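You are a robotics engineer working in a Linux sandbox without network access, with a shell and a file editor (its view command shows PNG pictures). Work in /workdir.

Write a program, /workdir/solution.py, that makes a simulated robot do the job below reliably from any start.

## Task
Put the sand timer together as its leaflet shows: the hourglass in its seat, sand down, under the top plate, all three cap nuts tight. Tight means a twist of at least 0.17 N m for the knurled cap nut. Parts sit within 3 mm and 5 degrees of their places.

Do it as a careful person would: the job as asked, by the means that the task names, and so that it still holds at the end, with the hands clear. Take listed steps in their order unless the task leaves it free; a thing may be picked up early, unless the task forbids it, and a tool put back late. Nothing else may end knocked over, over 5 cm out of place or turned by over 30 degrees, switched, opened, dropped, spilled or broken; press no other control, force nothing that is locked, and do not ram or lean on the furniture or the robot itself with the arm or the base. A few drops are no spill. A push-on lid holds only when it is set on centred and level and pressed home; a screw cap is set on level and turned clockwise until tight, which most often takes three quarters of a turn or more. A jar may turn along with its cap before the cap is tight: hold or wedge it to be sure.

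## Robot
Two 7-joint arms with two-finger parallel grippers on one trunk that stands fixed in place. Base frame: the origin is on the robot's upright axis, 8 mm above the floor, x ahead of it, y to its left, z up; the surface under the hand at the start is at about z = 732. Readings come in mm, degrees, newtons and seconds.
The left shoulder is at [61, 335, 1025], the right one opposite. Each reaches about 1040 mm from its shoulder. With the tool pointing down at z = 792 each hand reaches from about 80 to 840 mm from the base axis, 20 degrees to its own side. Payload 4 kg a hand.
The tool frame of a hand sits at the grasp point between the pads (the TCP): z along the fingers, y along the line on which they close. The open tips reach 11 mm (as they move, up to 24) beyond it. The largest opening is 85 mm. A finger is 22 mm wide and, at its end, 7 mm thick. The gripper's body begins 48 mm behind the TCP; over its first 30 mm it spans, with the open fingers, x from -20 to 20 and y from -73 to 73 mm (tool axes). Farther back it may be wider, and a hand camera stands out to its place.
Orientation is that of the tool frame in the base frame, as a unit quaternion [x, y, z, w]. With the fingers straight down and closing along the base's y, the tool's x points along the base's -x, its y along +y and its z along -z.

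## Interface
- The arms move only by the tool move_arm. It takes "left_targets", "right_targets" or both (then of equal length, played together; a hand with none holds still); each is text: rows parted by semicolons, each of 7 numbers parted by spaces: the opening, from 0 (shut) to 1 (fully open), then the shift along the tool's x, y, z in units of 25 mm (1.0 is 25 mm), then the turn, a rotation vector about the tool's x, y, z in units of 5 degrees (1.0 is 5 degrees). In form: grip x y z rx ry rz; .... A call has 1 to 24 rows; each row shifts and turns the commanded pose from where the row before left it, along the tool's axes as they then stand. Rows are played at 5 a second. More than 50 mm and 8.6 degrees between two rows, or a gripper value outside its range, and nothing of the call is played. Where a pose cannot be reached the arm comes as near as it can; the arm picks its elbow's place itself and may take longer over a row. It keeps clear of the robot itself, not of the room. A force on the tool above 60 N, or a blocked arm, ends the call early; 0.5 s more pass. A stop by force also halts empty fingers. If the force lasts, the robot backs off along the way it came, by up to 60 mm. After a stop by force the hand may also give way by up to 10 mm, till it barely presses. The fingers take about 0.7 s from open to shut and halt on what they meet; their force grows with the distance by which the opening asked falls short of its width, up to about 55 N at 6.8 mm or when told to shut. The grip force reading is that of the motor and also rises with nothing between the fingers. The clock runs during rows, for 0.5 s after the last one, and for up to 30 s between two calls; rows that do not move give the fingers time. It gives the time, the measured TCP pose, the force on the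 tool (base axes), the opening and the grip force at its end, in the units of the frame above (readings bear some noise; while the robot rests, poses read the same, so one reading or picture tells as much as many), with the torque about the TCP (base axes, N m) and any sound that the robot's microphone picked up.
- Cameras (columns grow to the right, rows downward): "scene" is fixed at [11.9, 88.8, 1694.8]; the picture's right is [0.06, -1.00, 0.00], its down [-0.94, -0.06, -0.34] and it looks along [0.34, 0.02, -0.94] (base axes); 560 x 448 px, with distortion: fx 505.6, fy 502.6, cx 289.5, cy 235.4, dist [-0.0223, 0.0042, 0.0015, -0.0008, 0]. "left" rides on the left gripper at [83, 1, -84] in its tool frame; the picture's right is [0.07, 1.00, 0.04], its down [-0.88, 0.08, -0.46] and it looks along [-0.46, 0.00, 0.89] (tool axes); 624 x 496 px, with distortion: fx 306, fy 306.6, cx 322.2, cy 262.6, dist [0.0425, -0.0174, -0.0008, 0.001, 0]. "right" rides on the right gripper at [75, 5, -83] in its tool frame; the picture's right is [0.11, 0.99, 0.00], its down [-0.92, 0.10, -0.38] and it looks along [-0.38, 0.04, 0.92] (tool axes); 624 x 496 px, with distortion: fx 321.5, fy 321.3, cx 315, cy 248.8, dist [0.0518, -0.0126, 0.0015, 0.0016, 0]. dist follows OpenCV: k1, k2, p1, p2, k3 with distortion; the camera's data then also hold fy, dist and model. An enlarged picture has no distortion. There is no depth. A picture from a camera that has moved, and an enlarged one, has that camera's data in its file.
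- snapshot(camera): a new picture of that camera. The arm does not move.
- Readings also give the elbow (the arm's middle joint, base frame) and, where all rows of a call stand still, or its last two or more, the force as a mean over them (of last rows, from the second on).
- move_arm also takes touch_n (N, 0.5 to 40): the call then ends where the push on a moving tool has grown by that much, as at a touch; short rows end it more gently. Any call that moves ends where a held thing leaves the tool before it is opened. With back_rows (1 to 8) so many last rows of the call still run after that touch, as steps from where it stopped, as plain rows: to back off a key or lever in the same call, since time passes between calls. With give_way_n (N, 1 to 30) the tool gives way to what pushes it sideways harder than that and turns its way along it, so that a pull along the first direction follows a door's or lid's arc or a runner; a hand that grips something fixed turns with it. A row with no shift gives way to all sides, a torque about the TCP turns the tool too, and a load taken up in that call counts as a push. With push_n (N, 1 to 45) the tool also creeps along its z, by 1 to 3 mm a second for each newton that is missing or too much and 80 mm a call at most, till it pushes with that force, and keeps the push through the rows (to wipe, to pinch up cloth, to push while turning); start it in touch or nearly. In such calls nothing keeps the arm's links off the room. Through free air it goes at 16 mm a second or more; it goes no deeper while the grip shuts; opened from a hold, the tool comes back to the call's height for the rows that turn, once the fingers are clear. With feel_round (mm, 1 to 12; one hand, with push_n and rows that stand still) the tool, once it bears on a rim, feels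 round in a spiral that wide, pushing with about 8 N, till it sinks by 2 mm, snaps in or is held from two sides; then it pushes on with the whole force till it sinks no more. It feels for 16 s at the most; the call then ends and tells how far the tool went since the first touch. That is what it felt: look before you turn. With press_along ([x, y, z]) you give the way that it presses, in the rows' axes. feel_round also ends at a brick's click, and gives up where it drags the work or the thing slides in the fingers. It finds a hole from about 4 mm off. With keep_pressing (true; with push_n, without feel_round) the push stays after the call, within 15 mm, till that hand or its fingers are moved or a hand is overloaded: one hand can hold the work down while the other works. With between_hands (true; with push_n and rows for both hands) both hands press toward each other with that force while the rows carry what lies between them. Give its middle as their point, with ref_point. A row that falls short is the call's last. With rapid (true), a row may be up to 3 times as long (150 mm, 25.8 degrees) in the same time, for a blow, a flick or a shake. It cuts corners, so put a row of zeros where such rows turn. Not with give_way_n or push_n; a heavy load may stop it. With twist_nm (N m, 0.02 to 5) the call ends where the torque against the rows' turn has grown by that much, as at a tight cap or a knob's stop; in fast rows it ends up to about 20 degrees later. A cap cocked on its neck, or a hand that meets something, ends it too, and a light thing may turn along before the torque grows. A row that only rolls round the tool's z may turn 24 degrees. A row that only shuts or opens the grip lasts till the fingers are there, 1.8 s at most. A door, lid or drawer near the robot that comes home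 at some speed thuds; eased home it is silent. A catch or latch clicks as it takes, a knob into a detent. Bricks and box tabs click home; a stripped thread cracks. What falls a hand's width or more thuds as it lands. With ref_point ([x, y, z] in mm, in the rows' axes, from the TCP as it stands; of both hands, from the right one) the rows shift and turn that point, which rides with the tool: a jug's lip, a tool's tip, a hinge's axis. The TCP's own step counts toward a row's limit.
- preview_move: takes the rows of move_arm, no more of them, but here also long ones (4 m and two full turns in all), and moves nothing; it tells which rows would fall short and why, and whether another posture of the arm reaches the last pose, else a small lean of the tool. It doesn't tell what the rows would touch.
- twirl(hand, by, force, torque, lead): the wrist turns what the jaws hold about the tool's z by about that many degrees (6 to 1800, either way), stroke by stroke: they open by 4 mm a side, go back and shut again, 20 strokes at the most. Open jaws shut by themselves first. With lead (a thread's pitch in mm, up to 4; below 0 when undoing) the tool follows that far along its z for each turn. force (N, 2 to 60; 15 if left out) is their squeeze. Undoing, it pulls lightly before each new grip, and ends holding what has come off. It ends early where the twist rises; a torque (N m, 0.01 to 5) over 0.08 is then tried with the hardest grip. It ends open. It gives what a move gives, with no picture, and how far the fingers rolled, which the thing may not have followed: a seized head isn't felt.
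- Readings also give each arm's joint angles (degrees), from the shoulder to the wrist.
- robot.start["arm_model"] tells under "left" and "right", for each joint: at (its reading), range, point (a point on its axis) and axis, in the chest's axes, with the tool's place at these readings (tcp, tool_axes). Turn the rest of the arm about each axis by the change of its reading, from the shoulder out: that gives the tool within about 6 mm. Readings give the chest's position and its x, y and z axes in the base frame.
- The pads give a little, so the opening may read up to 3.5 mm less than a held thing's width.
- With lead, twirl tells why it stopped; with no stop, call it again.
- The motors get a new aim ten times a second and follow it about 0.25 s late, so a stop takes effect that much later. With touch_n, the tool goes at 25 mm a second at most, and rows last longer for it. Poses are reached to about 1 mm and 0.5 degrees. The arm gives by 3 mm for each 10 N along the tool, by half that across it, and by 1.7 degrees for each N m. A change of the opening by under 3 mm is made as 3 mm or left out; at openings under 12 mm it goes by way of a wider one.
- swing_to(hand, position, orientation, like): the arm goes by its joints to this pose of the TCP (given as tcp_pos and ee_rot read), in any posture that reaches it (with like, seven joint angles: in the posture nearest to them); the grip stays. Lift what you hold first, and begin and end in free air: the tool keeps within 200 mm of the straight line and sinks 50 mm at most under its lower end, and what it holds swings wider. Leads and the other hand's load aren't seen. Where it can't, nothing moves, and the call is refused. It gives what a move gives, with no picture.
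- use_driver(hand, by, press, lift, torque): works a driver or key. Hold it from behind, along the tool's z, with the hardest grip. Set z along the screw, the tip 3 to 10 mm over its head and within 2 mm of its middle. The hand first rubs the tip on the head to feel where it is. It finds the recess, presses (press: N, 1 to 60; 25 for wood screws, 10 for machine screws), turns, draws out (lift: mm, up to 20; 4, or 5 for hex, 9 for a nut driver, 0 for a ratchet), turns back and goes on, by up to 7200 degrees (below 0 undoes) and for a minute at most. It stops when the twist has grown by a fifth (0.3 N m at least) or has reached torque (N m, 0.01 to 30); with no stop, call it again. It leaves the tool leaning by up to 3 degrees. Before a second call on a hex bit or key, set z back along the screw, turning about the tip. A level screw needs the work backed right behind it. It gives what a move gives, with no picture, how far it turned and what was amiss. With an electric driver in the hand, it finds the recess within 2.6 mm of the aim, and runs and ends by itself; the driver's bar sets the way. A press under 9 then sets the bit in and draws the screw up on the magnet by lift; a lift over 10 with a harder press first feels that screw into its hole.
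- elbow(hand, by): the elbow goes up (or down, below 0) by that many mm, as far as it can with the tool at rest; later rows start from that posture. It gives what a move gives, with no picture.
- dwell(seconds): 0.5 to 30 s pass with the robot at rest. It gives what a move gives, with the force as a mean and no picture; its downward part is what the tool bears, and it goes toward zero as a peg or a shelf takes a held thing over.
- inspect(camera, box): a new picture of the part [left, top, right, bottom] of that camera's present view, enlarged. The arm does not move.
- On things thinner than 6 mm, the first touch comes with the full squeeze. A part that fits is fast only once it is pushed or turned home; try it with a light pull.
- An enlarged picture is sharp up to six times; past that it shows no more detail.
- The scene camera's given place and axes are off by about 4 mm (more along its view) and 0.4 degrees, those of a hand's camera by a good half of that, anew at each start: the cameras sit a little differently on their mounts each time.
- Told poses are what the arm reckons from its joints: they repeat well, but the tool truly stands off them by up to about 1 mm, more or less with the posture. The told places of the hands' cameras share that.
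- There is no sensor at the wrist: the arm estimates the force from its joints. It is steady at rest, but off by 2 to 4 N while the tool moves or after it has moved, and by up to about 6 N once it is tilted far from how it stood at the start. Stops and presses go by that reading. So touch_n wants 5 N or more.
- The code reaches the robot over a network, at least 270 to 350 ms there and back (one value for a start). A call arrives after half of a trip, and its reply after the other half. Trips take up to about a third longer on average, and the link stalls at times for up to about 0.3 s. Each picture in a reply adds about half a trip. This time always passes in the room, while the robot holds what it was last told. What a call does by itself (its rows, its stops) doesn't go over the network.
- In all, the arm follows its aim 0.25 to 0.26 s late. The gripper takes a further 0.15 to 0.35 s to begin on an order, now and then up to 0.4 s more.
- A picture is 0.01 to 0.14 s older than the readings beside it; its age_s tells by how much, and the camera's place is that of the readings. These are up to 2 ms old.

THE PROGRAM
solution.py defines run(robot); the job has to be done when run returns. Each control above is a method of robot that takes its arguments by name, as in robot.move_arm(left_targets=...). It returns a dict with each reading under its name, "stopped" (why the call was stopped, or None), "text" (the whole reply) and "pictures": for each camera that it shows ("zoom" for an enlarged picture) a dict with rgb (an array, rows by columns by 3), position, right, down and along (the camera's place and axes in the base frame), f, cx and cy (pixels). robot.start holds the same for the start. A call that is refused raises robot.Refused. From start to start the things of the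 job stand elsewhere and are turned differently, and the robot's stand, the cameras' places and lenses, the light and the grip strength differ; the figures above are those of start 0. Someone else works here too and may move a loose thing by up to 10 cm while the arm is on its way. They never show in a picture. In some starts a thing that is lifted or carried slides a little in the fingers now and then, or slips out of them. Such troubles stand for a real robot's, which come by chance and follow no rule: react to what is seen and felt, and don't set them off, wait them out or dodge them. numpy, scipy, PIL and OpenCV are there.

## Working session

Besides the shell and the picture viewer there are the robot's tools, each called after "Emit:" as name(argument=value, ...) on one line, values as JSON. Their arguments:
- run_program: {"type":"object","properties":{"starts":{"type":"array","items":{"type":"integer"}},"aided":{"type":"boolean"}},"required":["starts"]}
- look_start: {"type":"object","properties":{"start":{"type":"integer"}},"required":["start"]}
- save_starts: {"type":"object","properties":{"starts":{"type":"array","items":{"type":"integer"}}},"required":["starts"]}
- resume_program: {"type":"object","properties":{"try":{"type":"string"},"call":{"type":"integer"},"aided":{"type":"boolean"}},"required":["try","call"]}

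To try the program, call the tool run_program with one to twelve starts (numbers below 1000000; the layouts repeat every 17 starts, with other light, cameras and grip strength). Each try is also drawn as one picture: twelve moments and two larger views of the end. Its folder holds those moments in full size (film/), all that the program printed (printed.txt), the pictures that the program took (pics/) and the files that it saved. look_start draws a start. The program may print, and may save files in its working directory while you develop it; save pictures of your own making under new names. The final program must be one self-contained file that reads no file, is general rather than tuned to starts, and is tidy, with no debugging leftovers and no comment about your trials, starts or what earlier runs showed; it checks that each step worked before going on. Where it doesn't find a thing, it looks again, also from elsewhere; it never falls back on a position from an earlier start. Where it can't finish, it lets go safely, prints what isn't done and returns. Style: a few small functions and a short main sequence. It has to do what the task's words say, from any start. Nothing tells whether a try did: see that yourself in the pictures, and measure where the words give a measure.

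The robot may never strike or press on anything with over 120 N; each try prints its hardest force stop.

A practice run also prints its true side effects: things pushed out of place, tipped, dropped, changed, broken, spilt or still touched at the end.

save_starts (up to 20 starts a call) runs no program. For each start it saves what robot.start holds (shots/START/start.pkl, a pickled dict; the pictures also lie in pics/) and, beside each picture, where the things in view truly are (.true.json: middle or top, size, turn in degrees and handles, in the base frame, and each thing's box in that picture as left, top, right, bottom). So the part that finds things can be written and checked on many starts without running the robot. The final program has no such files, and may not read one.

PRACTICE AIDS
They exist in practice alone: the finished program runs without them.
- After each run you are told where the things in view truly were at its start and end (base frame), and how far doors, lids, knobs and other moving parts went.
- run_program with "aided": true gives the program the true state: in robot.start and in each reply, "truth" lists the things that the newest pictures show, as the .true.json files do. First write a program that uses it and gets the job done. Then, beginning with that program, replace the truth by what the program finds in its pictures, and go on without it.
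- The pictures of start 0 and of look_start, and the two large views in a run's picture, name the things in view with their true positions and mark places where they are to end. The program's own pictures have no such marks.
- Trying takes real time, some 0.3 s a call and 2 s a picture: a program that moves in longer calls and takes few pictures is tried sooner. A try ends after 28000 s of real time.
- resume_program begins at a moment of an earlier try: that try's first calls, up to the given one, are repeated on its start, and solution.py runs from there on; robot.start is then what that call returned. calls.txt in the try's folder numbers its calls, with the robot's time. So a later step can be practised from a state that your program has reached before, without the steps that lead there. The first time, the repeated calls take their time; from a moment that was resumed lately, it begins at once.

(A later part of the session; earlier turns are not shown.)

```bash
cd /workdir; cat dev/p5*.py dev/p6*.py
```

```text
# ---------------------------------------------------------------- the bench

STATIONS = (((360, 320, 90), (340, 120, 75), (560, 120, 75), (580, 320, 90)),
            ((470, 440, 90), (300, 200, 40), (450, 10, 20), (610, 220, 20)))


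class Bench:
    """What is known of the arms, the parts and their surroundings."""

    def __init__(self, robot):
        self.robot, self.arms = robot, [Arm(robot, "left"), Arm(robot, "right")]
        self.worker, self.helper = self.arms
        self.parts = [Part(kind, rigid(UP * TABLE_GUESS)) for kind in (FRAME, HOURGLASS, PLATE, NUT, NUT, NUT)]
        self.frame, self.hourglass, self.plate, *self.nuts = self.parts
        self.views = self.leaflet = self.room = self.clutter = None
        self.measured, self.finished, self.missing = False, [], []

    @property
    def table(self):
        return self.frame.place[2]

    def load(self, arm):
        return next((part for part in self.parts if part.carrier is arm), None)

    def obstacles(self, but=None):
        parts = [part.surface for part in self.parts if part not in (but, *self.missing)]
        return np.vstack([apply(self.leaflet, LEAFLET_FACE), self.clutter, *parts])

    def above(self, pose):
        return at_height(pose, max(pose[2, 3], self.table + CRUISE))

    def approach(self, pose):
        """The way down to a pose, ending along its fingers."""
        return [at_height(backed(pose, 90), self.table + CRUISE), backed(pose, 80), backed(pose, 40), pose]


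def lowest_pass(bench, arm, pose):
    """How low the hand can carry its load over the place of this pose."""
    load = bench.load(arm)
    points = bench.obstacles(but=load)
    points = points[np.argsort(apart(points, pose[:3, 3]))[:2500]]
    tree = KDTree(points)
    for z in bench.table + np.arange(CRUISE, 60, -15):
        lower = at_height(pose, z - 15)
        body = apply(lower @ load.local, load.scale * load.kind.surface[::3])
        if min(tree.query(body)[0].min(), body[:, 2].min() - bench.table, clearance([lower], arm.width, points)) < 25:
            break
    return z


def glass_route(bench, arm, goal):
    """The hourglass keeps off the frame, except to pass between two posts."""
    glass, frame = bench.hourglass, bench.frame
    start, end = (apply(pose @ glass.local, UP * glass.scale * HOURGLASS.height) for pose in (arm.aim, goal))
    first, last = (bearing(point - frame.place) for point in (start, end))
    points, radius, top = [start], 85 * frame.scale, bench.table + 180 * frame.scale
    if apart(start, frame.place) < 35:
        points, first = [frame.place], last - wrap(last - frame.yaw - 60, 120)
    elif apart(end, frame.place) < 35:
        last = first - wrap(first - frame.yaw - 60, 120)
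    if min(apart(np.linspace(start, end), frame.place)) < radius:
        points += [frame.place + radius * toward(first + turn) for turn in np.linspace(0, wrap(last - first), 7)]
    return [raised(arm.aim, top - start[2])] + [rigid((*point[:2], top) - end) @ goal for point in (*points, end)]


def route(bench, arm, goal):
    """The way to over a pose. A load is carried no higher than the things under it require."""
    if not bench.load(arm):
        return [bench.above(arm.aim), bench.above(goal)]
    if bench.load(arm) is bench.hourglass:
        return glass_route(bench, arm, goal)
    path = arm.path([at_height(goal, arm.aim[2, 3])], 27, 16)
    heights = maximum_filter1d([lowest_pass(bench, arm, pose) for pose in path], 3)
    return [at_height(pose, z) for pose, z in zip(path, heights)]


def travel(bench, arm, goal):
    arm.move(*route(bench, arm, goal), step=14 if bench.load(arm) else 35)


def park(bench, arm):
    """Bring an arm aside and into its easiest posture."""
    place = hand_pose((380, arm.sign * 520, TABLE_GUESS + 340), arm.sign * 60)
    if not np.allclose(arm.aim, place):
        arm.move(bench.above(arm.aim))
        arm.move(place if arm.reaches(place) else raised(arm.aim, 40))
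        arm.swing(place, [-25, 8, 5, 91, 0, 80, -30])


def make_way(bench, arm):
    park(bench, next(other for other in bench.arms if other is not arm))


def locate(bench, arm, part, slack=None, reach=6):
    """Take a close look at a part and correct its pose."""
    before, view = part.local, arm.close_up(part.surface)
    if fit(part, [view], bench.parts, slack or level_slack(part, 4), reach) < 0.7:
        part.local = before
        raise Trouble(f"the {part.kind.name} is not where it was expected")
    return view


def free_spot(bench, arm, pose, near, turns=(0,)):
    """Bring a hand's pose from over the origin to roomy, bare table that the worker can reach."""
    places, obstacles = GRID[::8, ::8].reshape(-1, 3) + UP * bench.table, bench.obstacles(but=bench.load(arm))
    room = np.minimum(bench.room[::8, ::8].ravel(), apart(places, bench.frame.place) - 90)
    score = np.minimum(room, 80) - apart(places, near) / 20
    usable = (room > 30) & (abs(apart(places, bench.worker.shoulder) - 470) < 140)
    for place, turn in itertools.product(places[usable][np.argsort(-score[usable])], turns):
        way = bench.approach(rigid(place, UP * (arm.outward(place) - arm.sign * turn)) @ pose)
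        roomy = all(map(arm.likes, way)) and clearance(way, 45, obstacles) > 10
        if roomy and arm.reaches(*route(bench, arm, way[-1]), *way[1:]):
            return way[-1]
    raise Trouble("there is no free spot on the table")


def find_frame(bench):
    """Tells whether the survey's views show the frame."""
    frame, views, known = bench.frame, bench.views, bench.measured
    for trial in search(FRAME, standing(FRAME), views, bench.table, frame.scale, True):
        riders = [Part(part.kind, part.local, part.scale, trial) for part in bench.finished if part.kind is not NUT]
        if fit(trial, views, [trial, *riders], (10, 10, 0 if known else 10, 0, 0, 10), 10, resize=not known) > 0.6:
            frame.local = rigid(trial.place, UP * (frame.yaw + wrap(trial.yaw - frame.yaw, 120)))
            frame.scale = trial.scale
            if not known:
                calibrate(frame, views)
            return True
    return False


def find_parts(bench):
    """Find the leaflet, the loose parts and the things around them in the survey's views."""
    views, frame = bench.views, bench.frame
    bench.room, bench.missing = free_room(views, bench.table), []
    bench.leaflet = find_leaflet(bench.room, bench.table)
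    depth, along, _ = np.moveaxis(apply(inv(bench.leaflet), GRID), -1, 0)
    beside = abs(along) > 215
    allowed, unknown = beside | (depth < 0), beside & (bench.room == 0) & (apart(GRID, frame.place) > 85)
    loose = [part for part in bench.parts[1:] if part not in bench.finished]
    for part in sorted(loose, key=lambda part: part.carrier is frame):
        found = find(part.kind, views, frame, allowed)
        if found:
            part.local, part.scale, part.carrier = found.local, found.scale, None
            allowed &= KDTree(part.surface[:, :2]).query(GRID[..., :2], distance_upper_bound=8)[0] > 8
            unknown &= apart(GRID, part.middle) > 85
        elif part.carrier is not frame:
            bench.missing.append(part)
    bench.clutter = GRID[::8, ::8][unknown[::8, ::8]] + UP * (bench.table + CLUTTER)


def survey(bench):
    """Look over the table with both hands; where something is missing, from more places."""
    bench.views = []
    for stations in STATIONS:
        for arm in bench.arms:
            make_way(bench, arm)
            arm.opening = FULL_OPEN
            for x, y, heading in stations:
                travel(bench, arm, hand_pose((x, arm.sign * y, TABLE_GUESS + 335), arm.sign * heading))
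                bench.views.append(arm.snapshot())
        if find_frame(bench):
            find_parts(bench)
            if not bench.missing or stations is STATIONS[-1]:
                return
    raise Trouble("the frame was not found")


def touch_height(bench, arm, pose):
    """How high the shut fingertips stand when they touch what lies at about this pose; the lower of two tries."""
    arm.opening, heights = 0, []
    travel(bench, arm, pose)
    for _ in range(2):
        arm.creep(raised(pose, 16))
        if not arm.feel(34):
            raise Trouble(f"the {arm.side} hand felt nothing under it")
        heights.append(arm.pose[2, 3] - TIP)
        arm.move(raised(pose, 25))
    return min(heights)


def measure(bench):
    """Let the nearer hand look at the frame from all round and feel the heights of a stud and of the table."""
    frame = bench.frame
    bench.worker, bench.helper = sorted(bench.arms, key=lambda arm: apart(arm.shoulder, frame.place))
    arm, views = bench.worker, []
    outward = arm.outward(frame.place)
    make_way(bench, arm)
    for turn, height in ((115, 150), (0, 150), (-120, 150), (-120, 55), (0, 55), (115, 55)):
        heading = outward + arm.sign * turn
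        arm.move(hand_pose(frame.at(UP * STUD_TIP) + UP * height - 25 * toward(heading if height < 100 else outward), heading))
        views.append(locate(bench, arm, frame))
    calibrate(frame, views)
    stud = frame.at(POSTS[0] + UP * STUD_TIP) + 3.5 * toward(outward + 90)
    top = touch_height(bench, arm, hand_pose(stud + UP * TIP, outward))
    table = touch_height(bench, arm, free_spot(bench, arm, hand_pose(UP * TIP, 0), frame.place))
    scale = (top - table) / STUD_TIP
    if abs(scale - frame.scale) > 0.025:
        raise Trouble("touch and sight do not agree on the frame's size")
    error = table - bench.table
    for part in bench.parts:
        part.local, part.scale = raised(part.local, error), scale
    calibrate(frame, views + [view for view in bench.views if view.arm is bench.helper], sized=True)
    bench.measured = True


# ---------------------------------------------------------------- handling

LEANS = (0, 15, -15, 30, 45)
QUARTER_TURN = {60: -30, -30: 60}   # taken at one lean and set down at the other, a part comes to lie on its next face


def examine(bench, part):
    """Look at a loose part from straight above and see on which face it lies."""
    if part in bench.missing:
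        raise Trouble(f"the {part.kind.name} was not found")
    arm = bench.worker if apart(part.middle, bench.worker.shoulder) < 740 else bench.helper
    heading, distance = arm.outward(part.middle), np.clip(apart(part.middle, arm.shoulder) - 60, 280, 640)
    make_way(bench, arm)
    arm.opening = FULL_OPEN
    travel(bench, arm, at_height(hand_pose(arm.shoulder + distance * toward(heading), heading), bench.table))
    view, others = arm.close_up(part.surface), [other for other in bench.parts if other not in (part, *bench.missing)]
    trials = [resting(part.kind, part.scale, part.foot, turned) for turned in (part.pose, np.eye(4), *lying(30))]
    scores = [fit(trial, [view], [trial, *others], level_slack(trial, 4), 6) for trial in trials]
    if max(scores) < 0.75:
        raise Trouble(f"the {part.kind.name} is not where it was expected")
    part.local = next(trial.pose for trial, score in zip(trials, scores) if score > max(scores) - 0.03)
    if part.kind.bore and part.upright == (1 if shows_bore(part, view) else -1):
        part.local = resting(part.kind, part.scale, part.foot, part.pose @ rigid(turn=(180, 0, 0))).pose


def grasp_pose(bench, part, point, heading, lean):
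    """The fingertips go as deep as they can while their corners stay above `point` and clear of the table."""
    def corner(angle):
        return 5 * np.cos(angle) + 11 * abs(np.sin(angle))

    axis = part.pose[:3, 2]
    slant = np.arccos(np.clip(-axis @ hand_pose(point, heading, lean)[:3, 2], 0, 1))
    pads = part.at(point) + axis * corner(slant)
    pads[2] = max(pads[2], bench.table + 2.5 + corner(np.radians(lean)))
    return backed(hand_pose(pads, heading, lean), TIP - 5)


def grasps(part):
    """Ways to take a part as (rank, point, heading, lean). For a tipped part, those that turn it up come first."""
    if not part.upright:
        grips = [(part.kind.grasps[0], bearing(part.pose[:3, 2]) + turn) for turn in (0, 180)]
    elif part.kind.three_fold:
        grips = [(point, bearing(part.place - part.at(point))) for point in part.kind.grasps]
    else:
        grips = [(part.kind.grasps[0], heading) for heading in range(0, 360, 15)]
    for point, heading in grips:
        turning = () if part.upright == 1 else (-30 if toward(heading) @ part.pose[:3, 2] > 0.5 else 60,)
        yield from ((rank, point, heading, lean) for rank, lean in enumerate(turning + LEANS))


def plan_grasp(bench, part):
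    """An arm and a pose for taking a part: the worker from straight above, wherever that is clear."""
    points, options = bench.obstacles(but=part), []
    for rank, *grasp in grasps(part):
        way = bench.approach(grasp_pose(bench, part, *grasp))
        arms = [arm for arm in bench.arms if all(arm.likes(pose, 145) for pose in way)]
        room = clearance(way, part.kind.width * part.scale + 18, points) if arms else 0
        options += [((-min(room, 9), rank, arm is bench.helper, abs(arm.twist(way[-1])) / 40 - min(room, 30)), arm, way)
                    for arm in arms if room > 2]
    for _, arm, way in sorted(options, key=lambda option: option[0]):
        make_way(bench, arm)
        if arm.reaches(*way):
            return arm, way[-1]
    raise Trouble(f"there is no clear way to the {part.kind.name}")


def check_width(arm, kind, scale):
    if abs(arm.width - kind.width * scale) > 2.5:
        raise Trouble(f"the {arm.side} hand has no proper hold of the {kind.name}")


def check_hold(bench, arm, part):
    """See how the part lies in the fingers."""
    check_width(arm, part.kind, part.scale)
    slack = {HOURGLASS: (2, 1, 0.5, 1, 3, 0), PLATE: (2, 1, 0.5, 0.5, 1, 1), NUT: (2, 1, 0, 0, 0, 0)}
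    locate(bench, arm, part, slack[part.kind], reach=4)


def pick(bench, arm, part, pose):
    """Take a part, looking at it once more from close by, and lift it a little."""
    turn = (heading_of(pose) + 180 - part.yaw) * part.upright
    part.local = part.pose @ rigid(turn=UP * (turn - wrap(turn, 120) * part.kind.three_fold))
    grip = inv(part.pose) @ pose
    arm.opening = part.kind.width * part.scale + 18
    travel(bench, arm, bench.approach(pose)[0])
    arm.creep(*bench.approach(pose)[1:3])
    locate(bench, arm, part)
    arm.creep(*[backed(part.pose @ grip, gap) for gap in (20, 6, 0)])
    arm.jaws(0)
    check_width(arm, part.kind, part.scale)
    part.hand_to(arm)
    arm.grasp_lean = round(lean_of(pose))
    arm.move(raised(arm.aim, 8), backed(raised(arm.aim, 8), 42), step=10)
    check_width(arm, part.kind, part.scale)


def let_go(bench, arm):
    """Open a little and leave along the fingers."""
    arm.jaws(min(arm.width + 11, FULL_OPEN))
    depth = bench.table + CRUISE - arm.pose[2, 3]
    arm.move(backed(arm.aim, np.clip(depth, 0, 90)), step=8)


def set_down(bench, arm):
    """Put a held part on bare table in the worker's reach; a part taken for it gets its quarter turn."""
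    part, lean = bench.load(arm), arm.grasp_lean
    laid = resting(part.kind, part.scale, 0, (hand_pose(UP, 0, QUARTER_TURN.get(lean, lean)) @ part.local).round())
    turns = (0, 60, -60) if laid.upright == 1 and abs(lean) < 30 else (70, -70, 40, -40)
    goal = free_spot(bench, arm, laid.pose @ inv(part.local), part.middle, turns)
    bench.room[apart(GRID, goal[:3, 3]) < 50] = 0
    travel(bench, arm, goal)
    arm.creep(raised(goal, 20))
    arm.feel(38)
    part.local, part.carrier = goal @ part.local, None
    let_go(bench, arm)


def fetch(bench, part):
    """Get a part upright into the worker's upright hand, first moving it nearer or turning it up if need be."""
    for _ in range(6):
        examine(bench, part)
        level = part.pose[2, 2] > 0.998 and part.foot[2] < bench.table + 6
        arm, pose = plan_grasp(bench, part)
        pick(bench, arm, part, pose)
        if level and arm is bench.worker and arm.grasp_lean == 0:
            return
        set_down(bench, arm)
    raise Trouble(f"the {part.kind.name} could not be taken upright")
```

```bash
cd /workdir; cat dev/p7*.py dev/dbg.py dev/recheck.py dev/lg.sh dev/ed.py
```

```text
# ---------------------------------------------------------------- the steps

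SWEEP = lathe((3, 30), (44, 52), (70, 72), (104, 106), (150, 106))   # the room that a hand needs to turn a nut


def mount(bench, part, seat):
    """Lower the held part to `seat` on the frame, feeling round for the place where it sinks."""
    arm, frame = bench.worker, bench.frame
    sink = part.kind.sink * part.scale

    def hand(x=0.0, y=0.0, z=0.0):
        return frame.pose @ seat @ rigid((x, y, sink + z)) @ inv(part.local)

    def look():
        arm.move(at_height(arm.aim, hand(z=24)[2, 3]), hand(x=55 * (part.kind is PLATE), z=24), step=10)
        locate(bench, arm, frame)
        check_hold(bench, arm, part)

    def sunk(x, y):
        arm.creep(*[hand(x, y, z) for z in (17, 11)])
        if not arm.feel(sink + 21):
            raise Trouble(f"there is nothing under the {part.kind.name}")
        return hand()[2, 3] - arm.pose[2, 3]

    if part.kind is NUT:    # it sinks so little that the height of its underside is felt first, beside the bore
        look()
        part.local = part.local @ rigid(UP * np.clip(sunk(0, 4.3 * part.scale), -4, 4))
    for x, y in ((0, 0), (1.3, 0), (-1.3, 0), (0, 1.3), (0, -1.3), (2.6, 0), (-2.6, 0)):
        look()
        if sunk(x, y) > max(0.6 * sink, sink - 4):
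            break
    else:
        raise Trouble(f"the {part.kind.name} does not go into its place")
    part.carrier, part.local = frame, seat
    let_go(bench, arm)


def over(bench, arm, point):
    """The fingertips at a point on the frame, turned so that the camera sees it against the table, not the wood."""
    inward = bearing(bench.frame.place - point)
    return backed(hand_pose(point, inward + np.clip(wrap(arm.outward(point) - inward), -90, 90)), TIP)


def install(bench, part, put):
    """Fetch a part, put it on the frame, see that it sits right and, if it is a nut, tighten it."""
    arm, frame = bench.worker, bench.frame
    if part.carrier is frame:
        make_way(bench, arm)
        travel(bench, arm, over(bench, arm, part.place))
    else:
        fetch(bench, part)
        put(bench, part)
    seat = part.local
    locate(bench, arm, frame)
    locate(bench, arm, part)
    shift, turn = between(seat, part.local)
    if norm(shift) > 2.5 or norm(turn) > 3:
        part.local = seat
        raise Trouble(f"the {part.kind.name} does not sit right")
    if part.kind is not PLATE:
        part.local = seat
    if part.kind is NUT:
        tighten(bench, part)
    bench.finished.append(part)


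def handiest(bench, part, seats):
    """Of seats that differ only by a turn, the one that leaves the wrist least twisted."""
    return min(seats, key=lambda seat: abs(bench.worker.twist(bench.frame.pose @ seat @ inv(part.local))))


def put_hourglass(bench, glass):
    arm, frame = bench.worker, bench.frame
    side = bearing(glass.place - frame.place)
    seat = handiest(bench, glass, [rigid(UP * SEAT * frame.scale, UP * (side + turn - frame.yaw)) for turn in (75, -75)])
    lookout = rigid(min(apart(glass.place, frame.place), 190) * toward(side) + UP * 40)
    arm.move(lookout @ frame.pose @ seat @ inv(glass.local), step=12)
    locate(bench, arm, frame)
    check_hold(bench, arm, glass)
    travel(bench, arm, frame.pose @ seat @ inv(glass.local))
    mount(bench, glass, seat)


def put_plate(bench, plate):
    frame = bench.frame
    seat = handiest(bench, plate, [rigid(UP * SHOULDER * frame.scale, UP * turn) for turn in POST_ANGLES])
    travel(bench, bench.worker, frame.pose @ seat @ rigid((55, 0, 0)) @ inv(plate.local))
    mount(bench, plate, seat)


def put_nut(bench, nut):
    frame = bench.frame
    free = [post for post in POSTS if all(apart(frame.at(post), part.place) > 20 for part in bench.finished)]
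    post = min(free, key=lambda post: apart(frame.at(post), nut.place))
    place = frame.scale * (post + UP * (STUD_TIP - NUT.sink))
    seat = rigid(place, UP * (heading_of(over(bench, bench.worker, frame.at(post))) + 180 - frame.yaw))
    travel(bench, bench.worker, frame.pose @ seat @ inv(nut.local))
    mount(bench, nut, seat)


def plan_hold(bench, arm, nut):
    """An arm's way to another post than this nut's, clear of all that the turning hand sweeps, if there is one."""
    frame, options = bench.frame, []
    sweep = (*nut.place[:2], frame.at(UP * PLATE_TOP)[2]) + rings(SWEEP, 36)
    posts = frame.at(POSTS + UP * WAIST)
    for post in posts[apart(posts, nut.place) > 20]:
        points = bench.obstacles()
        points = np.vstack([points[(apart(points, post) > 6) | (abs(points[:, 2] - post[2]) > 50)], sweep])
        for lean, turn in itertools.product((65, 80), range(-90, 91, 10)):
            way = bench.approach(backed(hand_pose(post, bearing(frame.place - post) + turn, lean), 13))
            room = clearance(way[1:], arm.opening, points) if all(map(arm.likes, way)) else 0
            if room > 2:
                options.append((min(room, 12) - abs(turn) / 20 - lean / 5, way))
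    return next((way for _, way in sorted(options, key=lambda option: -option[0]) if arm.reaches(*way)), None)


def hold_frame(bench, nut):
    """Bring one hand over the nut and let the other grip a post. Gives the two in this order."""
    frame = bench.frame
    for turner, holder in ((bench.worker, bench.helper), (bench.helper, bench.worker)):
        make_way(bench, turner)
        travel(bench, turner, over(bench, turner, nut.place))
        locate(bench, turner, frame)
        holder.opening = 26
        way = plan_hold(bench, holder, nut)
        if way:
            holder.move(way[0])
            locate(bench, turner, frame)
            holder.creep(*way[1:])
            holder.jaws(0)
            check_width(holder, FRAME, frame.scale)
            return turner, holder
    raise Trouble("no post is within reach")


def tighten(bench, nut):
    """With the frame held, turn the nut down until it is tight."""
    arm, holder = hold_frame(bench, nut)

    def on_nut():
        return over(bench, arm, nut.at(NUT.grasps[0]))

    def gap_under_nut():
        arm.opening = NUT.width * nut.scale + 12
        arm.move(at_height(arm.aim, on_nut()[2, 3] + 30), raised(on_nut(), 30), step=10)
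        locate(bench, arm, bench.frame)
        locate(bench, arm, nut, (0.2, 0.2, 3, 0, 0, 0), reach=3)
        return nut.local[2, 3] - PLATE_TOP * nut.scale

    gap_under_nut()
    for _ in range(8):
        arm.creep(*[raised(on_nut(), height) for height in (18, 6, 0)])
        tight = arm.screw(900)
        gap = gap_under_nut()
        if tight:
            break
    let_go(bench, holder)
    park(bench, holder)
    if not tight or gap > 2:
        raise Trouble("the nut does not come down tight on the plate")


def make_safe(bench):
    """Put down what is held and let go of everything else."""
    for arm in (bench.worker, bench.helper):
        part = bench.load(arm)
        if part and arm.width > 8:
            set_down(bench, arm)
        else:
            if part:
                part.hand_to(None)
            let_go(bench, arm)


def withdraw(bench):
    make_safe(bench)
    for arm in (bench.helper, bench.worker):
        park(bench, arm)


def attempt(bench, step, *arguments):
    """Do a step; after trouble, look at the whole table anew and try again."""
    for retry in range(12):
        try:
            if retry and step is not withdraw:
                withdraw(bench)
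                survey(bench)
            step(bench, *arguments)
            return True
        except (Trouble, bench.robot.Refused) as trouble:
            print(f"Trouble: {trouble}.")
    return False


def run(robot):
    bench = Bench(robot)
    steps = [("find the parts", survey), ("measure the frame", measure),
             ("seat the hourglass", install, bench.hourglass, put_hourglass),
             ("put the top plate on", install, bench.plate, put_plate)]
    steps += [(f"fit and tighten nut {number}", install, nut, put_nut) for number, nut in enumerate(bench.nuts, 1)]
    while steps and attempt(bench, *steps[0][1:]):
        steps.pop(0)
    attempt(bench, withdraw)
    print("Not done: " + ", ".join(step[0] for step in steps) + "." if steps else "The sand timer is assembled.")


# ======== debugging wrapper (development only)
import pickle, time, traceback
_run = run
def log(*a):
    with open('log.txt', 'a') as f: f.write(' '.join(map(str, a)) + '\n')
_fit = fit
def fit(part, views, scene, slack, reach, *a, **k):
    b = part.local; q = _fit(part, views, scene, slack, reach, *a, **k); d = between(b, part.local)
    if traceback.extract_stack()[-2].name == '<listcomp>' or traceback.extract_stack()[-2].name == 'examine': EX.append('%.2f' % q); return q
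    if len(views) > 1 and q < 0.6: return q
    log('   FIT', part.kind.name, 'held' if isinstance(part.carrier, Arm) else '', len(views), 'q%.2f' % q, 'd', d[0], d[1], 'at', part.local[:3, 3], '%.1f' % part.yaw, 's%.3f' % part.scale)
    return q
EX = []
_examine, _bore = examine, shows_bore
def shows_bore(*a):
    c = _bore(*a); EX.append('bore %.3f' % c); return c
def examine(bench, part):
    EX.clear()
    try: _examine(bench, part)
    finally: log('   EXAM', part.kind.name, 'up', part.upright, part.middle, 'axis', part.pose[:3, 2], *EX)
_cal = calibrate
def calibrate(frame, views, *a, **k):
    q = _cal(frame, views, *a, **k); log('   CAL q%.2f' % q, frame.place, '%.1f s%.3f' % (frame.yaw, frame.scale), *between(np.eye(4), views[-1].arm.camera_error)); return q
_creep, _feel = Arm.creep, Arm.feel
def creep(self, *poses):
    for p in poses:
        _creep(self, p); self.last = p; log('   ERR', *between(p, self.pose))
def feel(self, depth):
    r = _feel(self, depth); log('   FEEL', *between(self.last, self.pose)); return r
Arm.creep, Arm.feel = creep, feel
_print = print
def print(*a): log('PRINT', *a); _print(*a)
class Spy:
    def __init__(s, robot):
        for c in ('left', 'right'):
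            if c not in robot.start['pictures']: robot.start['pictures'][c] = robot.snapshot(camera=c)['pictures'][c]
        s.r = robot; s.start = robot.start; s.Refused = robot.Refused; s.rec = [('start', {}, s.slim(robot.start))]
    def slim(s, r):
        r = dict(r); r['pictures'] = {c: {k: (v if k != 'rgb' else int(np.asarray(v).sum())) for k, v in p.items()} for c, p in r.get('pictures', {}).items()}
        return r
    def __getattr__(s, name):
        def call(**kw):
            who = [f.name for f in traceback.extract_stack()[:-1]]
            who = '>'.join(w for w in dict.fromkeys(who[len(who) - who[::-1].index('run'):]) if not w.startswith('<') and w not in ('attempt', 'move', 'install', 'fetch'))
            try: r = getattr(s.r, name)(**kw)
            except s.Refused as e:
                s.rec.append((name, kw, str(e))); log(len(s.rec) - 1, who, name, 'REFUSED', e); raise
            s.rec.append((name, kw, s.slim(r)))
            side = kw.get('hand') or ('left' if 'left_targets' in kw else 'right')
            extra = [l[:150].replace("the force on the tool changed by as much as was asked; the commanded pose now lies on the row's line, as far along as", 'TOUCH') for l in r['text'].split('\n') if not l.startswith(('left_', 'right_', 'chest', 't:', 'right joints', 'left joints'))]
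            if 't' in r:
                g = lambda k: r[side + '_' + k]
                R = Rotation.from_quat(g('ee_rot')).as_matrix()
                log(len(s.rec) - 1, who, side[0], 't%.0f' % r['t'], g('tcp_pos'), 'h%.1f l%.1f' % (wrap(heading_of(R)), np.degrees(np.arctan2(R[2, 0], -R[2, 2]))), 'F', g('wrist_force'), 'w', g('gripper_width'), g('grip_force'), 'q7', g('joint angles')[6], 'ez', g('elbow')[2], *extra)
            else: log(len(s.rec) - 1, who, name, *(extra if name == 'preview_move' else []))
            return r
        return call
def run(robot):
    np.set_printoptions(precision=2, suppress=True, linewidth=200)
    spy = Spy(robot); t = time.time()
    try: _run(spy)
    finally:
        log('real', time.time() - t, 'cpu', time.process_time())
        pickle.dump(spy.rec, open('rec.pkl', 'wb'))

# ==== experiment: afterwards try each nut again with the asked twist, and log whether it turns
_install = install
def install(bench, part, put):
    _install(bench, part, put)
    if part is bench.nuts[-1]:
        for nut in bench.nuts:
            arm, holder = hold_frame(bench, nut)
            def yaws():
                return [(t['centre'], t['yaw']) for t in bench.robot.snapshot(camera=arm.side)['truth'] if 'nut' in t['name'] or 'frame' in t['name']]
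            try: log('BEFORE', yaws())
            except Exception as e: log('BEFORE', repr(e), bench.robot.snapshot(camera=arm.side)['truth'])
            pose = over(bench, arm, nut.at(NUT.grasps[0])); arm.opening = 34
            arm.creep(*[raised(pose, h) for h in (30, 18, 6, 0)])
            arm.reading = bench.robot.twirl(hand=arm.side, by=90, force=20, torque=0.17, lead=PITCH); arm.aim, arm.opening = arm.pose, 34
            arm.move(raised(pose, 60), step=10)
            try: log('AFTER', yaws())
            except Exception as e: log('AFTER', repr(e), bench.robot.snapshot(camera=arm.side)['truth'])
            let_go(bench, holder); park(bench, holder)
#!/bin/bash
grep -v "inspect$\|snapshot$" /workdir/runs/$1/log.txt | sed 's/  */ /g; s/\[ /[/g; s/ \]/]/g'
def sub(f,*pairs):
    f='/workdir/dev/'+f; s=open(f).read()
    for a,b in pairs:
        assert a in s,(f,a)
        s=s.replace(a,b)
    open(f,'w').write(s)
def block(f,start,end,new):
    f='/workdir/dev/'+f; s=open(f).read(); a=s.index(start); b=s.index(end,a+1) if end else len(s)
    open(f,'w').write(s[:a]+new+s[b:])
```

```bash
cd /workdir; ls runs | tail -20; dev/lg.sh $(ls runs | grep ^022) | head -120 | cut -c1-220
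```

```text
017_start34
017_start35
018_start1
018_start3
019_start1
019_start3
020_start36
020_start37
020_start38
020_start39
020_start40
020_start41
020_start42
020_start43
020_start44
020_start45
020_start46
020_start50
021_start38
022_start38
1 survey>make_way>park r t141 [476.9, -210.5, 984.9] h-40.6 l0.0 F [-0.4, 0.6, 0.5] w 84.8 0.1 q7 -64.9 ez 1415.9
2 survey>make_way>park>reaches preview_move every row is in reach
3 survey>make_way>park r t145 [382.4, -520.3, 1080.0] h-59.9 l0.1 F [-0.3, 0.9, -0.3] w 84.8 0.0 q7 -29.9 ez 1441.0
4 survey>make_way>park>swing r t147 [379.8, -520.0, 1079.8] h-59.9 l0.2 F [0.1, 1.0, -0.5] w 84.8 0.1 q7 -28.8 ez 1441.0
5 survey>travel l t150 [360.5, 321.1, 1075.4] h90.1 l-0.1 F [-0.5, -0.3, 0.8] w 85.3 0.1 q7 -91.1 ez 1446.0
7 survey>travel l t153 [339.6, 120.7, 1074.0] h74.9 l0.2 F [0.1, 0.2, -0.3] w 85.3 0.1 q7 -115.5 ez 1443.1
9 survey>travel l t157 [559.7, 119.9, 1075.7] h74.9 l-0.1 F [-0.3, -1.4, 0.3] w 85.3 0.0 q7 -105.7 ez 1373.0
11 survey>travel l t160 [580.2, 320.2, 1075.4] h89.8 l-0.2 F [-0.9, -0.7, -0.6] w 85.3 0.0 q7 -97.1 ez 1388.0
13 survey>make_way>park l t162 [580.2, 320.3, 1075.5] h89.8 l-0.2 F [-0.8, -0.7, -0.4] w 85.3 0.0 q7 -97.1 ez 1387.9
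14 survey>make_way>park>reaches preview_move every row is in reach
15 survey>make_way>park l t165 [379.5, 520.5, 1079.9] h60.3 l0.3 F [-0.9, -0.3, 0.4] w 85.3 0.0 q7 -32.3 ez 1440.2
16 survey>make_way>park>swing l t168 [379.9, 520.4, 1079.6] h60.2 l0.0 F [-1.2, 0.0, 0.9] w 85.3 0.0 q7 -28.9 ez 1441.0
17 survey>travel r t170 [359.6, -320.0, 1074.8] h-89.8 l0.2 F [-0.7, 1.1, 0.0] w 84.8 0.1 q7 -91.5 ez 1444.9
19 survey>travel r t174 [340.3, -119.9, 1074.9] h-74.8 l0.0 F [-1.2, 0.6, 0.1] w 84.8 0.0 q7 -115.4 ez 1443.0
21 survey>travel r t178 [559.9, -120.0, 1076.3] h-74.8 l0.0 F [-1.4, 0.7, -1.2] w 84.8 0.0 q7 -105.0 ez 1373.0
23 survey>travel r t180 [580.1, -319.6, 1075.4] h-90.0 l-0.3 F [-0.7, 1.6, 0.5] w 84.8 0.1 q7 -96.8 ez 1388.8
 FIT frame 8 q0.96 d [1.51 2.17 -2.01] [0. 0. -2.73] at [476.27 -212.68 737.99] 3.3 s1.074
 CAL q0.96 [476.46 -211.15 738.53] 3.0 s1.073 [0.12 0.42 0.49] [-0.18 -0.04 0.05]
 FIT hourglass 8 q0.95 d [-0.9 -0.28 -2.34] [0. 0. 0.52] at [496.6 -210.28 754.65] 0.5 s1.073
 FIT top plate 8 q1.00 d [0.8 -1.42 0.] [0. 0. -2.43] at [516.6 105.32 738.53] 69.6 s1.073
 FIT cap nut 8 q0.94 d [0. -0.24 0.] [0. 0. 0.39] at [445. -87.74 738.53] 0.4 s1.073
 FIT cap nut 8 q1.00 d [-0.72 0.74 0.] [0. 0. -0.08] at [559.28 -56.76 738.53] -0.1 s1.073
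 FIT cap nut 8 q1.00 d [0.82 0.92 0.] [0. 0. 0.16] at [493.32 -34.08 738.53] 0.2 s1.073
25 measure r t188 [451.7, -217.7, 1059.4] h-98.6 l-0.1 F [-0.3, 0.4, 0.4] w 84.8 0.0 q7 -118.9 ez 1431.9
 FIT frame 1 q0.98 d [-0.52 0.14 0.] [0. 0. 0.17] at [475.92 -211.04 738.53] 3.1 s1.073
27 measure r t192 [452.5, -217.6, 1060.3] h16.6 l-0.1 F [0.2, 0.4, 0.1] w 84.8 0.0 q7 -10.1 ez 1426.9
 FIT frame 1 q0.97 d [1.24 -0.12 0.] [0. 0. -0.53] at [477.17 -211.09 738.53] 2.6 s1.073
29 measure r t196 [454.1, -217.9, 1060.4] h136.4 l-0.1 F [-0.5, 0.6, 0.0] w 84.8 0.0 q7 94.7 ez 1399.0
 FIT frame 1 q0.97 d [-0.54 0.61 0.] [0. 0. 0.36] at [476.6 -210.51 738.53] 3.0 s1.073
31 measure r t199 [496.3, -228.1, 964.8] h136.2 l-0.1 F [-0.3, 1.3, -0.4] w 84.8 0.2 q7 92.2 ez 1364.0
 FIT frame 1 q0.95 d [-0.55 0.21 0.] [0. 0. -0.15] at [476.04 -210.33 738.53] 2.8 s1.073
33 measure r t204 [453.3, -216.5, 964.4] h16.6 l-0.0 F [-0.6, 1.0, 0.1] w 84.8 0.1 q7 -12.5 ez 1417.1
 FIT frame 1 q0.97 d [0.76 -0.19 0.] [0. 0. -0.09] at [476.81 -210.49 738.53] 2.7 s1.073
35 measure r t209 [481.8, -185.3, 963.9] h-98.8 l0.1 F [-0.5, 1.3, 0.0] w 84.8 0.2 q7 -120.3 ez 1411.9
 FIT frame 1 q0.97 d [-0.57 -0.57 0.] [0. 0. 0.27] at [476.27 -211.09 738.53] 3.0 s1.073
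 CAL q0.91 [476.38 -210.67 739.17] 3.2 s1.075 [0.95 0.32 0.76] [-0.26 -0.21 -0.02]
37 measure>touch_height>travel r t214 [519.6, -204.7, 984.4] h16.4 l-0.1 F [-1.0, 0.5, -0.5] w 0.0 33.2 q7 -12.7 ez 1393.1
38 measure>touch_height>creep r t216 [518.6, -204.6, 948.6] h16.3 l0.1 F [-0.9, 1.3, 0.4] w 0.0 33.3 q7 -13.7 ez 1387.0
 ERR [0.34 -0.23 1.03] [0.21 0.15 -0.04]
39 measure>touch_height>feel r t220 [518.2, -204.7, 934.4] h16.3 l0.1 F [0.5, 0.4, 0.2] w 0.0 33.6 q7 -14.1 ez 1382.9 stopped in row 13 (right hand): TOUCH 
 FEEL [-0.07 -0.25 15.23] [0.21 0.15 -0.04]
40 measure>touch_height r t221 [517.6, -205.2, 958.7] h16.2 l0.1 F [-0.2, 1.4, -0.1] w 0.0 33.5 q7 -13.4 ez 1390.0
41 measure>touch_height>creep r t222 [518.9, -204.7, 949.0] h16.3 l-0.0 F [1.1, 1.1, -0.5] w 0.0 33.1 q7 -13.7 ez 1387.1
 ERR [0.6 -0.05 0.63] [-0.11 -0.02 -0.04]
42 measure>touch_height>feel r t226 [518.8, -204.3, 934.4] h16.3 l-0.0 F [-0.9, 0.5, -0.1] w 0.0 33.4 q7 -14.2 ez 1383.0 stopped in row 14 (right hand): TOUCH 
 FEEL [0.61 -0.46 15.23] [-0.11 -0.02 -0.04]
43 measure>touch_height r t227 [518.9, -205.4, 958.3] h16.2 l-0.2 F [-0.4, 1.3, -0.1] w 0.0 33.2 q7 -12.9 ez 1389.0
44 measure>free_spot>reaches preview_move every row is in reach
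45 measure>touch_height>travel r t230 [350.0, -80.1, 984.8] h40.9 l0.1 F [-1.0, 1.2, 0.2] w 0.0 32.8 q7 -13.7 ez 1425.0
46 measure>touch_height>creep r t235 [350.2, -80.1, 867.0] h40.9 l0.0 F [-1.0, 0.0, 0.8] w 0.0 33.1 q7 -23.2 ez 1393.9
47 measure>touch_height>creep r t240 [349.7, -79.7, 778.3] h40.7 l0.0 F [-0.7, 0.7, 0.8] w 0.0 32.7 q7 -31.0 ez 1355.0
 ERR [-0.03 -0.42 0.37] [0.11 0.04 0.14]
48 measure>touch_height>feel r t244 [349.5, -79.4, 762.1] h40.7 l0.0 F [0.5, 1.4, 1.1] w 0.0 33.2 q7 -32.4 ez 1346.8 stopped in row 15 (right hand): TOUCH 
 FEEL [0.01 -0.78 16.57] [0.11 0.04 0.14]
49 measure>touch_height r t245 [351.0, -80.5, 788.2] h40.7 l0.3 F [-0.8, 0.0, 0.2] w 0.0 33.6 q7 -29.8 ez 1361.0
50 measure>touch_height>creep r t246 [349.3, -79.4, 777.7] h41.1 l-0.3 F [-0.4, 1.2, 0.2] w 0.0 33.2 q7 -30.4 ez 1354.9
 ERR [-0.14 -0.91 0.97] [-0.03 -0.25 -0.26]
51 measure>touch_height>feel r t250 [349.3, -79.6, 762.1] h41.1 l-0.3 F [-0.9, 1.3, 0.4] w 0.0 33.4 q7 -31.7 ez 1346.1 stopped in row 14 (right hand): TOUCH 
 FEEL [-0.27 -0.76 16.57] [-0.03 -0.25 -0.26]
52 measure>touch_height r t251 [350.1, -80.6, 788.2] h41.0 l-0.1 F [-0.9, 1.6, -1.2] w 0.0 33.0 q7 -29.2 ez 1361.0
 CAL q0.92 [476.43 -210.66 738.6] 3.2 s1.084 [0.66 -0.3 -0.08] [0.06 0.1 -0.09]
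53 examine>travel r t254 [425.3, -228.4, 983.7] h15.9 l-0.0 F [0.0, 1.2, -0.4] w 84.8 0.1 q7 -9.3 ez 1430.0
 EXAM hourglass up 1 [482.27 -211.13 826.02] axis [0.21 0.01 0.98] 0.00 0.00 0.07 0.42 0.00 0.04 0.06 0.00 0.00 0.00 0.03 0.06 0.07 0.20
PRINT Trouble: the hourglass is not where it was expected.
55 withdraw>make_safe>let_go>jaws r t257 [425.1, -227.9, 983.8] h16.0 l0.1 F [0.0, 1.1, -0.4] w 84.8 0.1 q7 -9.3 ez 1430.0
56 withdraw>make_safe>let_go r t258 [425.1, -227.9, 983.8] h16.0 l0.1 F [-0.1, 1.1, -0.3] w 84.8 0.0 q7 -9.3 ez 1430.0
57 withdraw>make_safe>let_go>jaws l t259 [379.9, 520.2, 1079.8] h60.2 l0.0 F [0.3, 0.3, 0.6] w 85.3 0.0 q7 -28.9 ez 1441.0
58 withdraw>make_safe>let_go l t260 [379.9, 520.2, 1079.8] h60.2 l0.0 F [0.5, 0.3, 0.5] w 85.3 0.1 q7 -28.9 ez 1441.0
59 withdraw>park r t262 [425.1, -227.9, 983.8] h16.0 l0.1 F [-0.1, 1.1, -0.4] w 84.8 0.0 q7 -9.3 ez 1430.0
60 withdraw>park>reaches preview_move every row is in reach
61 withdraw>park r t265 [380.5, -519.1, 1080.6] h-60.0 l-0.3 F [-0.4, 0.2, -0.9] w 84.8 0.0 q7 -29.9 ez 1441.0
62 withdraw>park>swing r t267 [380.5, -519.2, 1079.7] h-60.0 l-0.3 F [0.3, 1.2, -0.1] w 84.8 0.1 q7 -28.0 ez 1441.0
63 survey>travel l t270 [360.3, 319.7, 1074.9] h90.2 l0.5 F [-0.3, -0.5, 1.1] w 85.3 0.1 q7 -92.3 ez 1446.1
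65 survey>travel l t272 [340.8, 119.8, 1074.1] h75.0 l0.2 F [-0.7, 0.3, -0.1] w 85.3 0.1 q7 -115.8 ez 1442.0
67 survey>travel l t276 [561.8, 120.1, 1073.4] h75.0 l0.1 F [-0.8, -1.1, 0.9] w 85.3 0.0 q7 -105.5 ez 1369.1
69 survey>travel l t278 [581.2, 321.0, 1074.6] h90.3 l-0.1 F [-0.4, -0.5, 0.2] w 85.3 0.1 q7 -97.5 ez 1387.0
71 survey>make_way>park l t280 [581.2, 320.4, 1074.7] h90.3 l0.1 F [-0.2, -0.6, 0.2] w 85.3 0.1 q7 -97.6 ez 1387.0
72 survey>make_way>park>reaches preview_move every row is in reach
73 survey>make_way>park l t284 [381.0, 519.6, 1080.3] h60.5 l0.1 F [-0.1, -0.7, 0.4] w 85.3 0.0 q7 -32.9 ez 1440.0
74 survey>make_way>park>swing l t287 [379.6, 520.2, 1079.0] h60.0 l-0.1 F [0.1, -0.8, 0.2] w 85.3 0.1 q7 -28.1 ez 1441.1
75 survey>travel r t289 [360.3, -319.1, 1075.3] h-90.1 l0.3 F [-1.2, 1.1, 0.0] w 84.8 0.0 q7 -92.1 ez 1445.9
77 survey>travel r t293 [340.4, -120.9, 1075.1] h-75.0 l-0.1 F [-0.4, 0.0, 0.4] w 84.8 0.1 q7 -114.9 ez 1443.1
79 survey>travel r t296 [559.8, -119.7, 1075.5] h-75.2 l-0.1 F [-1.0, 0.4, -0.9] w 84.8 0.0 q7 -104.8 ez 1374.0
81 survey>travel r t300 [580.4, -319.1, 1074.8] h-90.0 l0.0 F [0.1, 1.1, 0.0] w 84.8 0.2 q7 -96.5 ez 1389.1
 FIT frame 8 q0.94 d [-0.7 -0.92 0.] [0. 0. 2.79] at [476.8 -210.92 738.6] 2.8 s1.084
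 FIT hourglass 8 q0.93 d [-1.34 -0.9 -4.07] [0. 0. -0.22] at [476.16 -210.9 753.16] -0.2 s1.084
 FIT top plate 8 q1.00 d [1.38 0.89 0.] [0. 0. -2.32] at [517.08 106.58 738.6] 69.7 s1.084
 FIT cap nut 8 q1.00 d [0.09 -0.83 0.] [0. 0. -0.01] at [560.09 -55.83 738.6] -0.0 s1.084
 FIT cap nut 8 q0.98 d [0.37 0.25 0.] [0. 0. 0.27] at [445.37 -87.25 738.6] 0.3 s1.084
 FIT cap nut 8 q1.00 d [1.46 -0.67 0.] [0. 0. 0.19] at [493.96 -33.17 738.6] 0.2 s1.084
83 examine>travel r t310 [418.8, -226.7, 983.8] h16.4 l0.0 F [0.5, 0.8, 1.0] w 84.8 0.1 q7 -14.0 ez 1427.0
 EXAM hourglass up 1 [476.16 -210.9 823.6] axis [0. 0. 1.] 0.00 0.00 0.00 0.00 0.08 0.04 0.14 0.08 0.23 0.25 0.09 0.06 0.08 0.02
PRINT Trouble: the hourglass is not where it was expected.
85 withdraw>make_safe>let_go>jaws r t313 [419.3, -228.0, 983.6] h16.4 l0.0 F [0.8, 0.4, 0.6] w 84.8 0.1 q7 -13.7 ez 1427.0
86 withdraw>make_safe>let_go r t314 [418.8, -227.3, 983.9] h16.4 l0.0 F [-0.1, 1.8, 0.4] w 84.8 0.1 q7 -13.9 ez 1427.0
87 withdraw>make_safe>let_go>jaws l t315 [379.6, 520.0, 1079.3] h60.0 l-0.0 F [0.3, -0.9, 0.6] w 85.3 0.0 q7 -28.1 ez 1441.1
88 withdraw>make_safe>let_go l t316 [379.6, 520.0, 1079.3] h60.0 l-0.0 F [0.2, -1.0, 0.6] w 85.3 0.0 q7 -28.1 ez 1441.1
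89 withdraw>park r t317 [418.8, -227.3, 983.9] h16.4 l0.0 F [0.0, 1.9, 0.4] w 84.8 0.1 q7 -13.9 ez 1427.0
90 withdraw>park>reaches preview_move every row is in reach
91 withdraw>park r t321 [380.8, -520.5, 1080.3] h-60.2 l0.2 F [-0.5, -0.2, -1.0] w 84.8 0.1 q7 -33.1 ez 1440.0
92 withdraw>park>swing r t323 [379.7, -519.8, 1079.6] h-60.0 l-0.1 F [-0.4, 0.4, -0.2] w 84.8 0.0 q7 -28.2 ez 1441.0
93 survey>travel l t326 [360.3, 321.3, 1075.8] h90.2 l-0.1 F [-1.7, -1.5, -0.2] w 85.3 0.1 q7 -91.2 ez 1445.0
95 survey>travel l t329 [340.0, 119.9, 1075.6] h75.0 l0.3 F [-0.9, 0.3, 0.2] w 85.3 0.0 q7 -115.6 ez 1443.2
97 survey>travel l t332 [560.5, 119.9, 1075.2] h75.1 l-0.1 F [-1.1, -0.8, 1.3] w 85.3 0.1 q7 -104.8 ez 1373.1
99 survey>travel l t335 [580.6, 319.1, 1075.3] h90.2 l-0.0 F [-0.4, -0.4, 0.3] w 85.3 0.0 q7 -96.9 ez 1389.1
101 survey>make_way>park l t338 [580.6, 319.1, 1075.2] h90.2 l-0.0 F [-0.4, -0.5, 0.3] w 85.3 0.1 q7 -96.9 ez 1389.1
102 survey>make_way>park>reaches preview_move every row is in reach
103 survey>make_way>park l t341 [380.2, 520.1, 1080.6] h60.1 l-0.1 F [-1.0, -0.5, 0.6] w 85.3 0.0 q7 -31.5 ez 1441.1
104 survey>make_way>park>swing l t343 [379.6, 520.0, 1079.8] h60.1 l0.0 F [-1.2, -0.5, 0.5] w 85.3 0.1 q7 -28.9 ez 1440.8
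105 survey>travel r t345 [359.8, -319.6, 1075.1] h-90.0 l0.1 F [0.2, -0.1, 1.9] w 84.8 0.0 q7 -91.6 ez 1444.9
107 survey>travel r t348 [339.9, -119.4, 1074.6] h-75.0 l-0.0 F [-0.2, 0.3, -0.2] w 84.8 0.1 q7 -115.2 ez 1443.0
109 survey>travel r t351 [560.7, -120.2, 1074.8] h-75.0 l-0.2 F [-0.8, 1.5, 0.1] w 84.8 0.0 q7 -104.6 ez 1371.9
111 survey>travel r t354 [580.5, -319.5, 1075.2] h-90.0 l-0.3 F [0.6, 1.7, 0.1] w 84.8 0.1 q7 -96.4 ez 1389.1
 FIT frame 8 q0.94 d [-0.82 -0.88 0.] [0. 0. 2.84] at [476.68 -210.88 738.6] 2.8 s1.084
 FIT hourglass 8 q0.93 d [-1.27 -0.74 -4.43] [0. 0. -0.14] at [476.23 -210.74 752.81] -0.1 s1.084
 FIT top plate 8 q1.00 d [1.27 0.87 0.] [0. 0. -2.33] at [517.07 106.48 738.6] 69.7 s1.084
 FIT cap nut 8 q1.00 d [-0.08 -0.9 0.] [0. 0. 0.15] at [559.92 -55.9 738.6] 0.1 s1.084
 FIT cap nut 8 q0.98 d [0.31 0.36 0.] [0. 0. 0.31] at [445.31 -87.14 738.6] 0.3 s1.084
 FIT cap nut 8 q1.00 d [1.46 -0.63 0.] [0. 0. 0.17] at [493.96 -33.13 738.6] 0.2 s1.084
113 examine>travel r t363 [419.3, -226.9, 984.3] h16.4 l0.1 F [0.1, 0.6, -0.8] w 84.8 0.1 q7 -14.3 ez 1427.0
```

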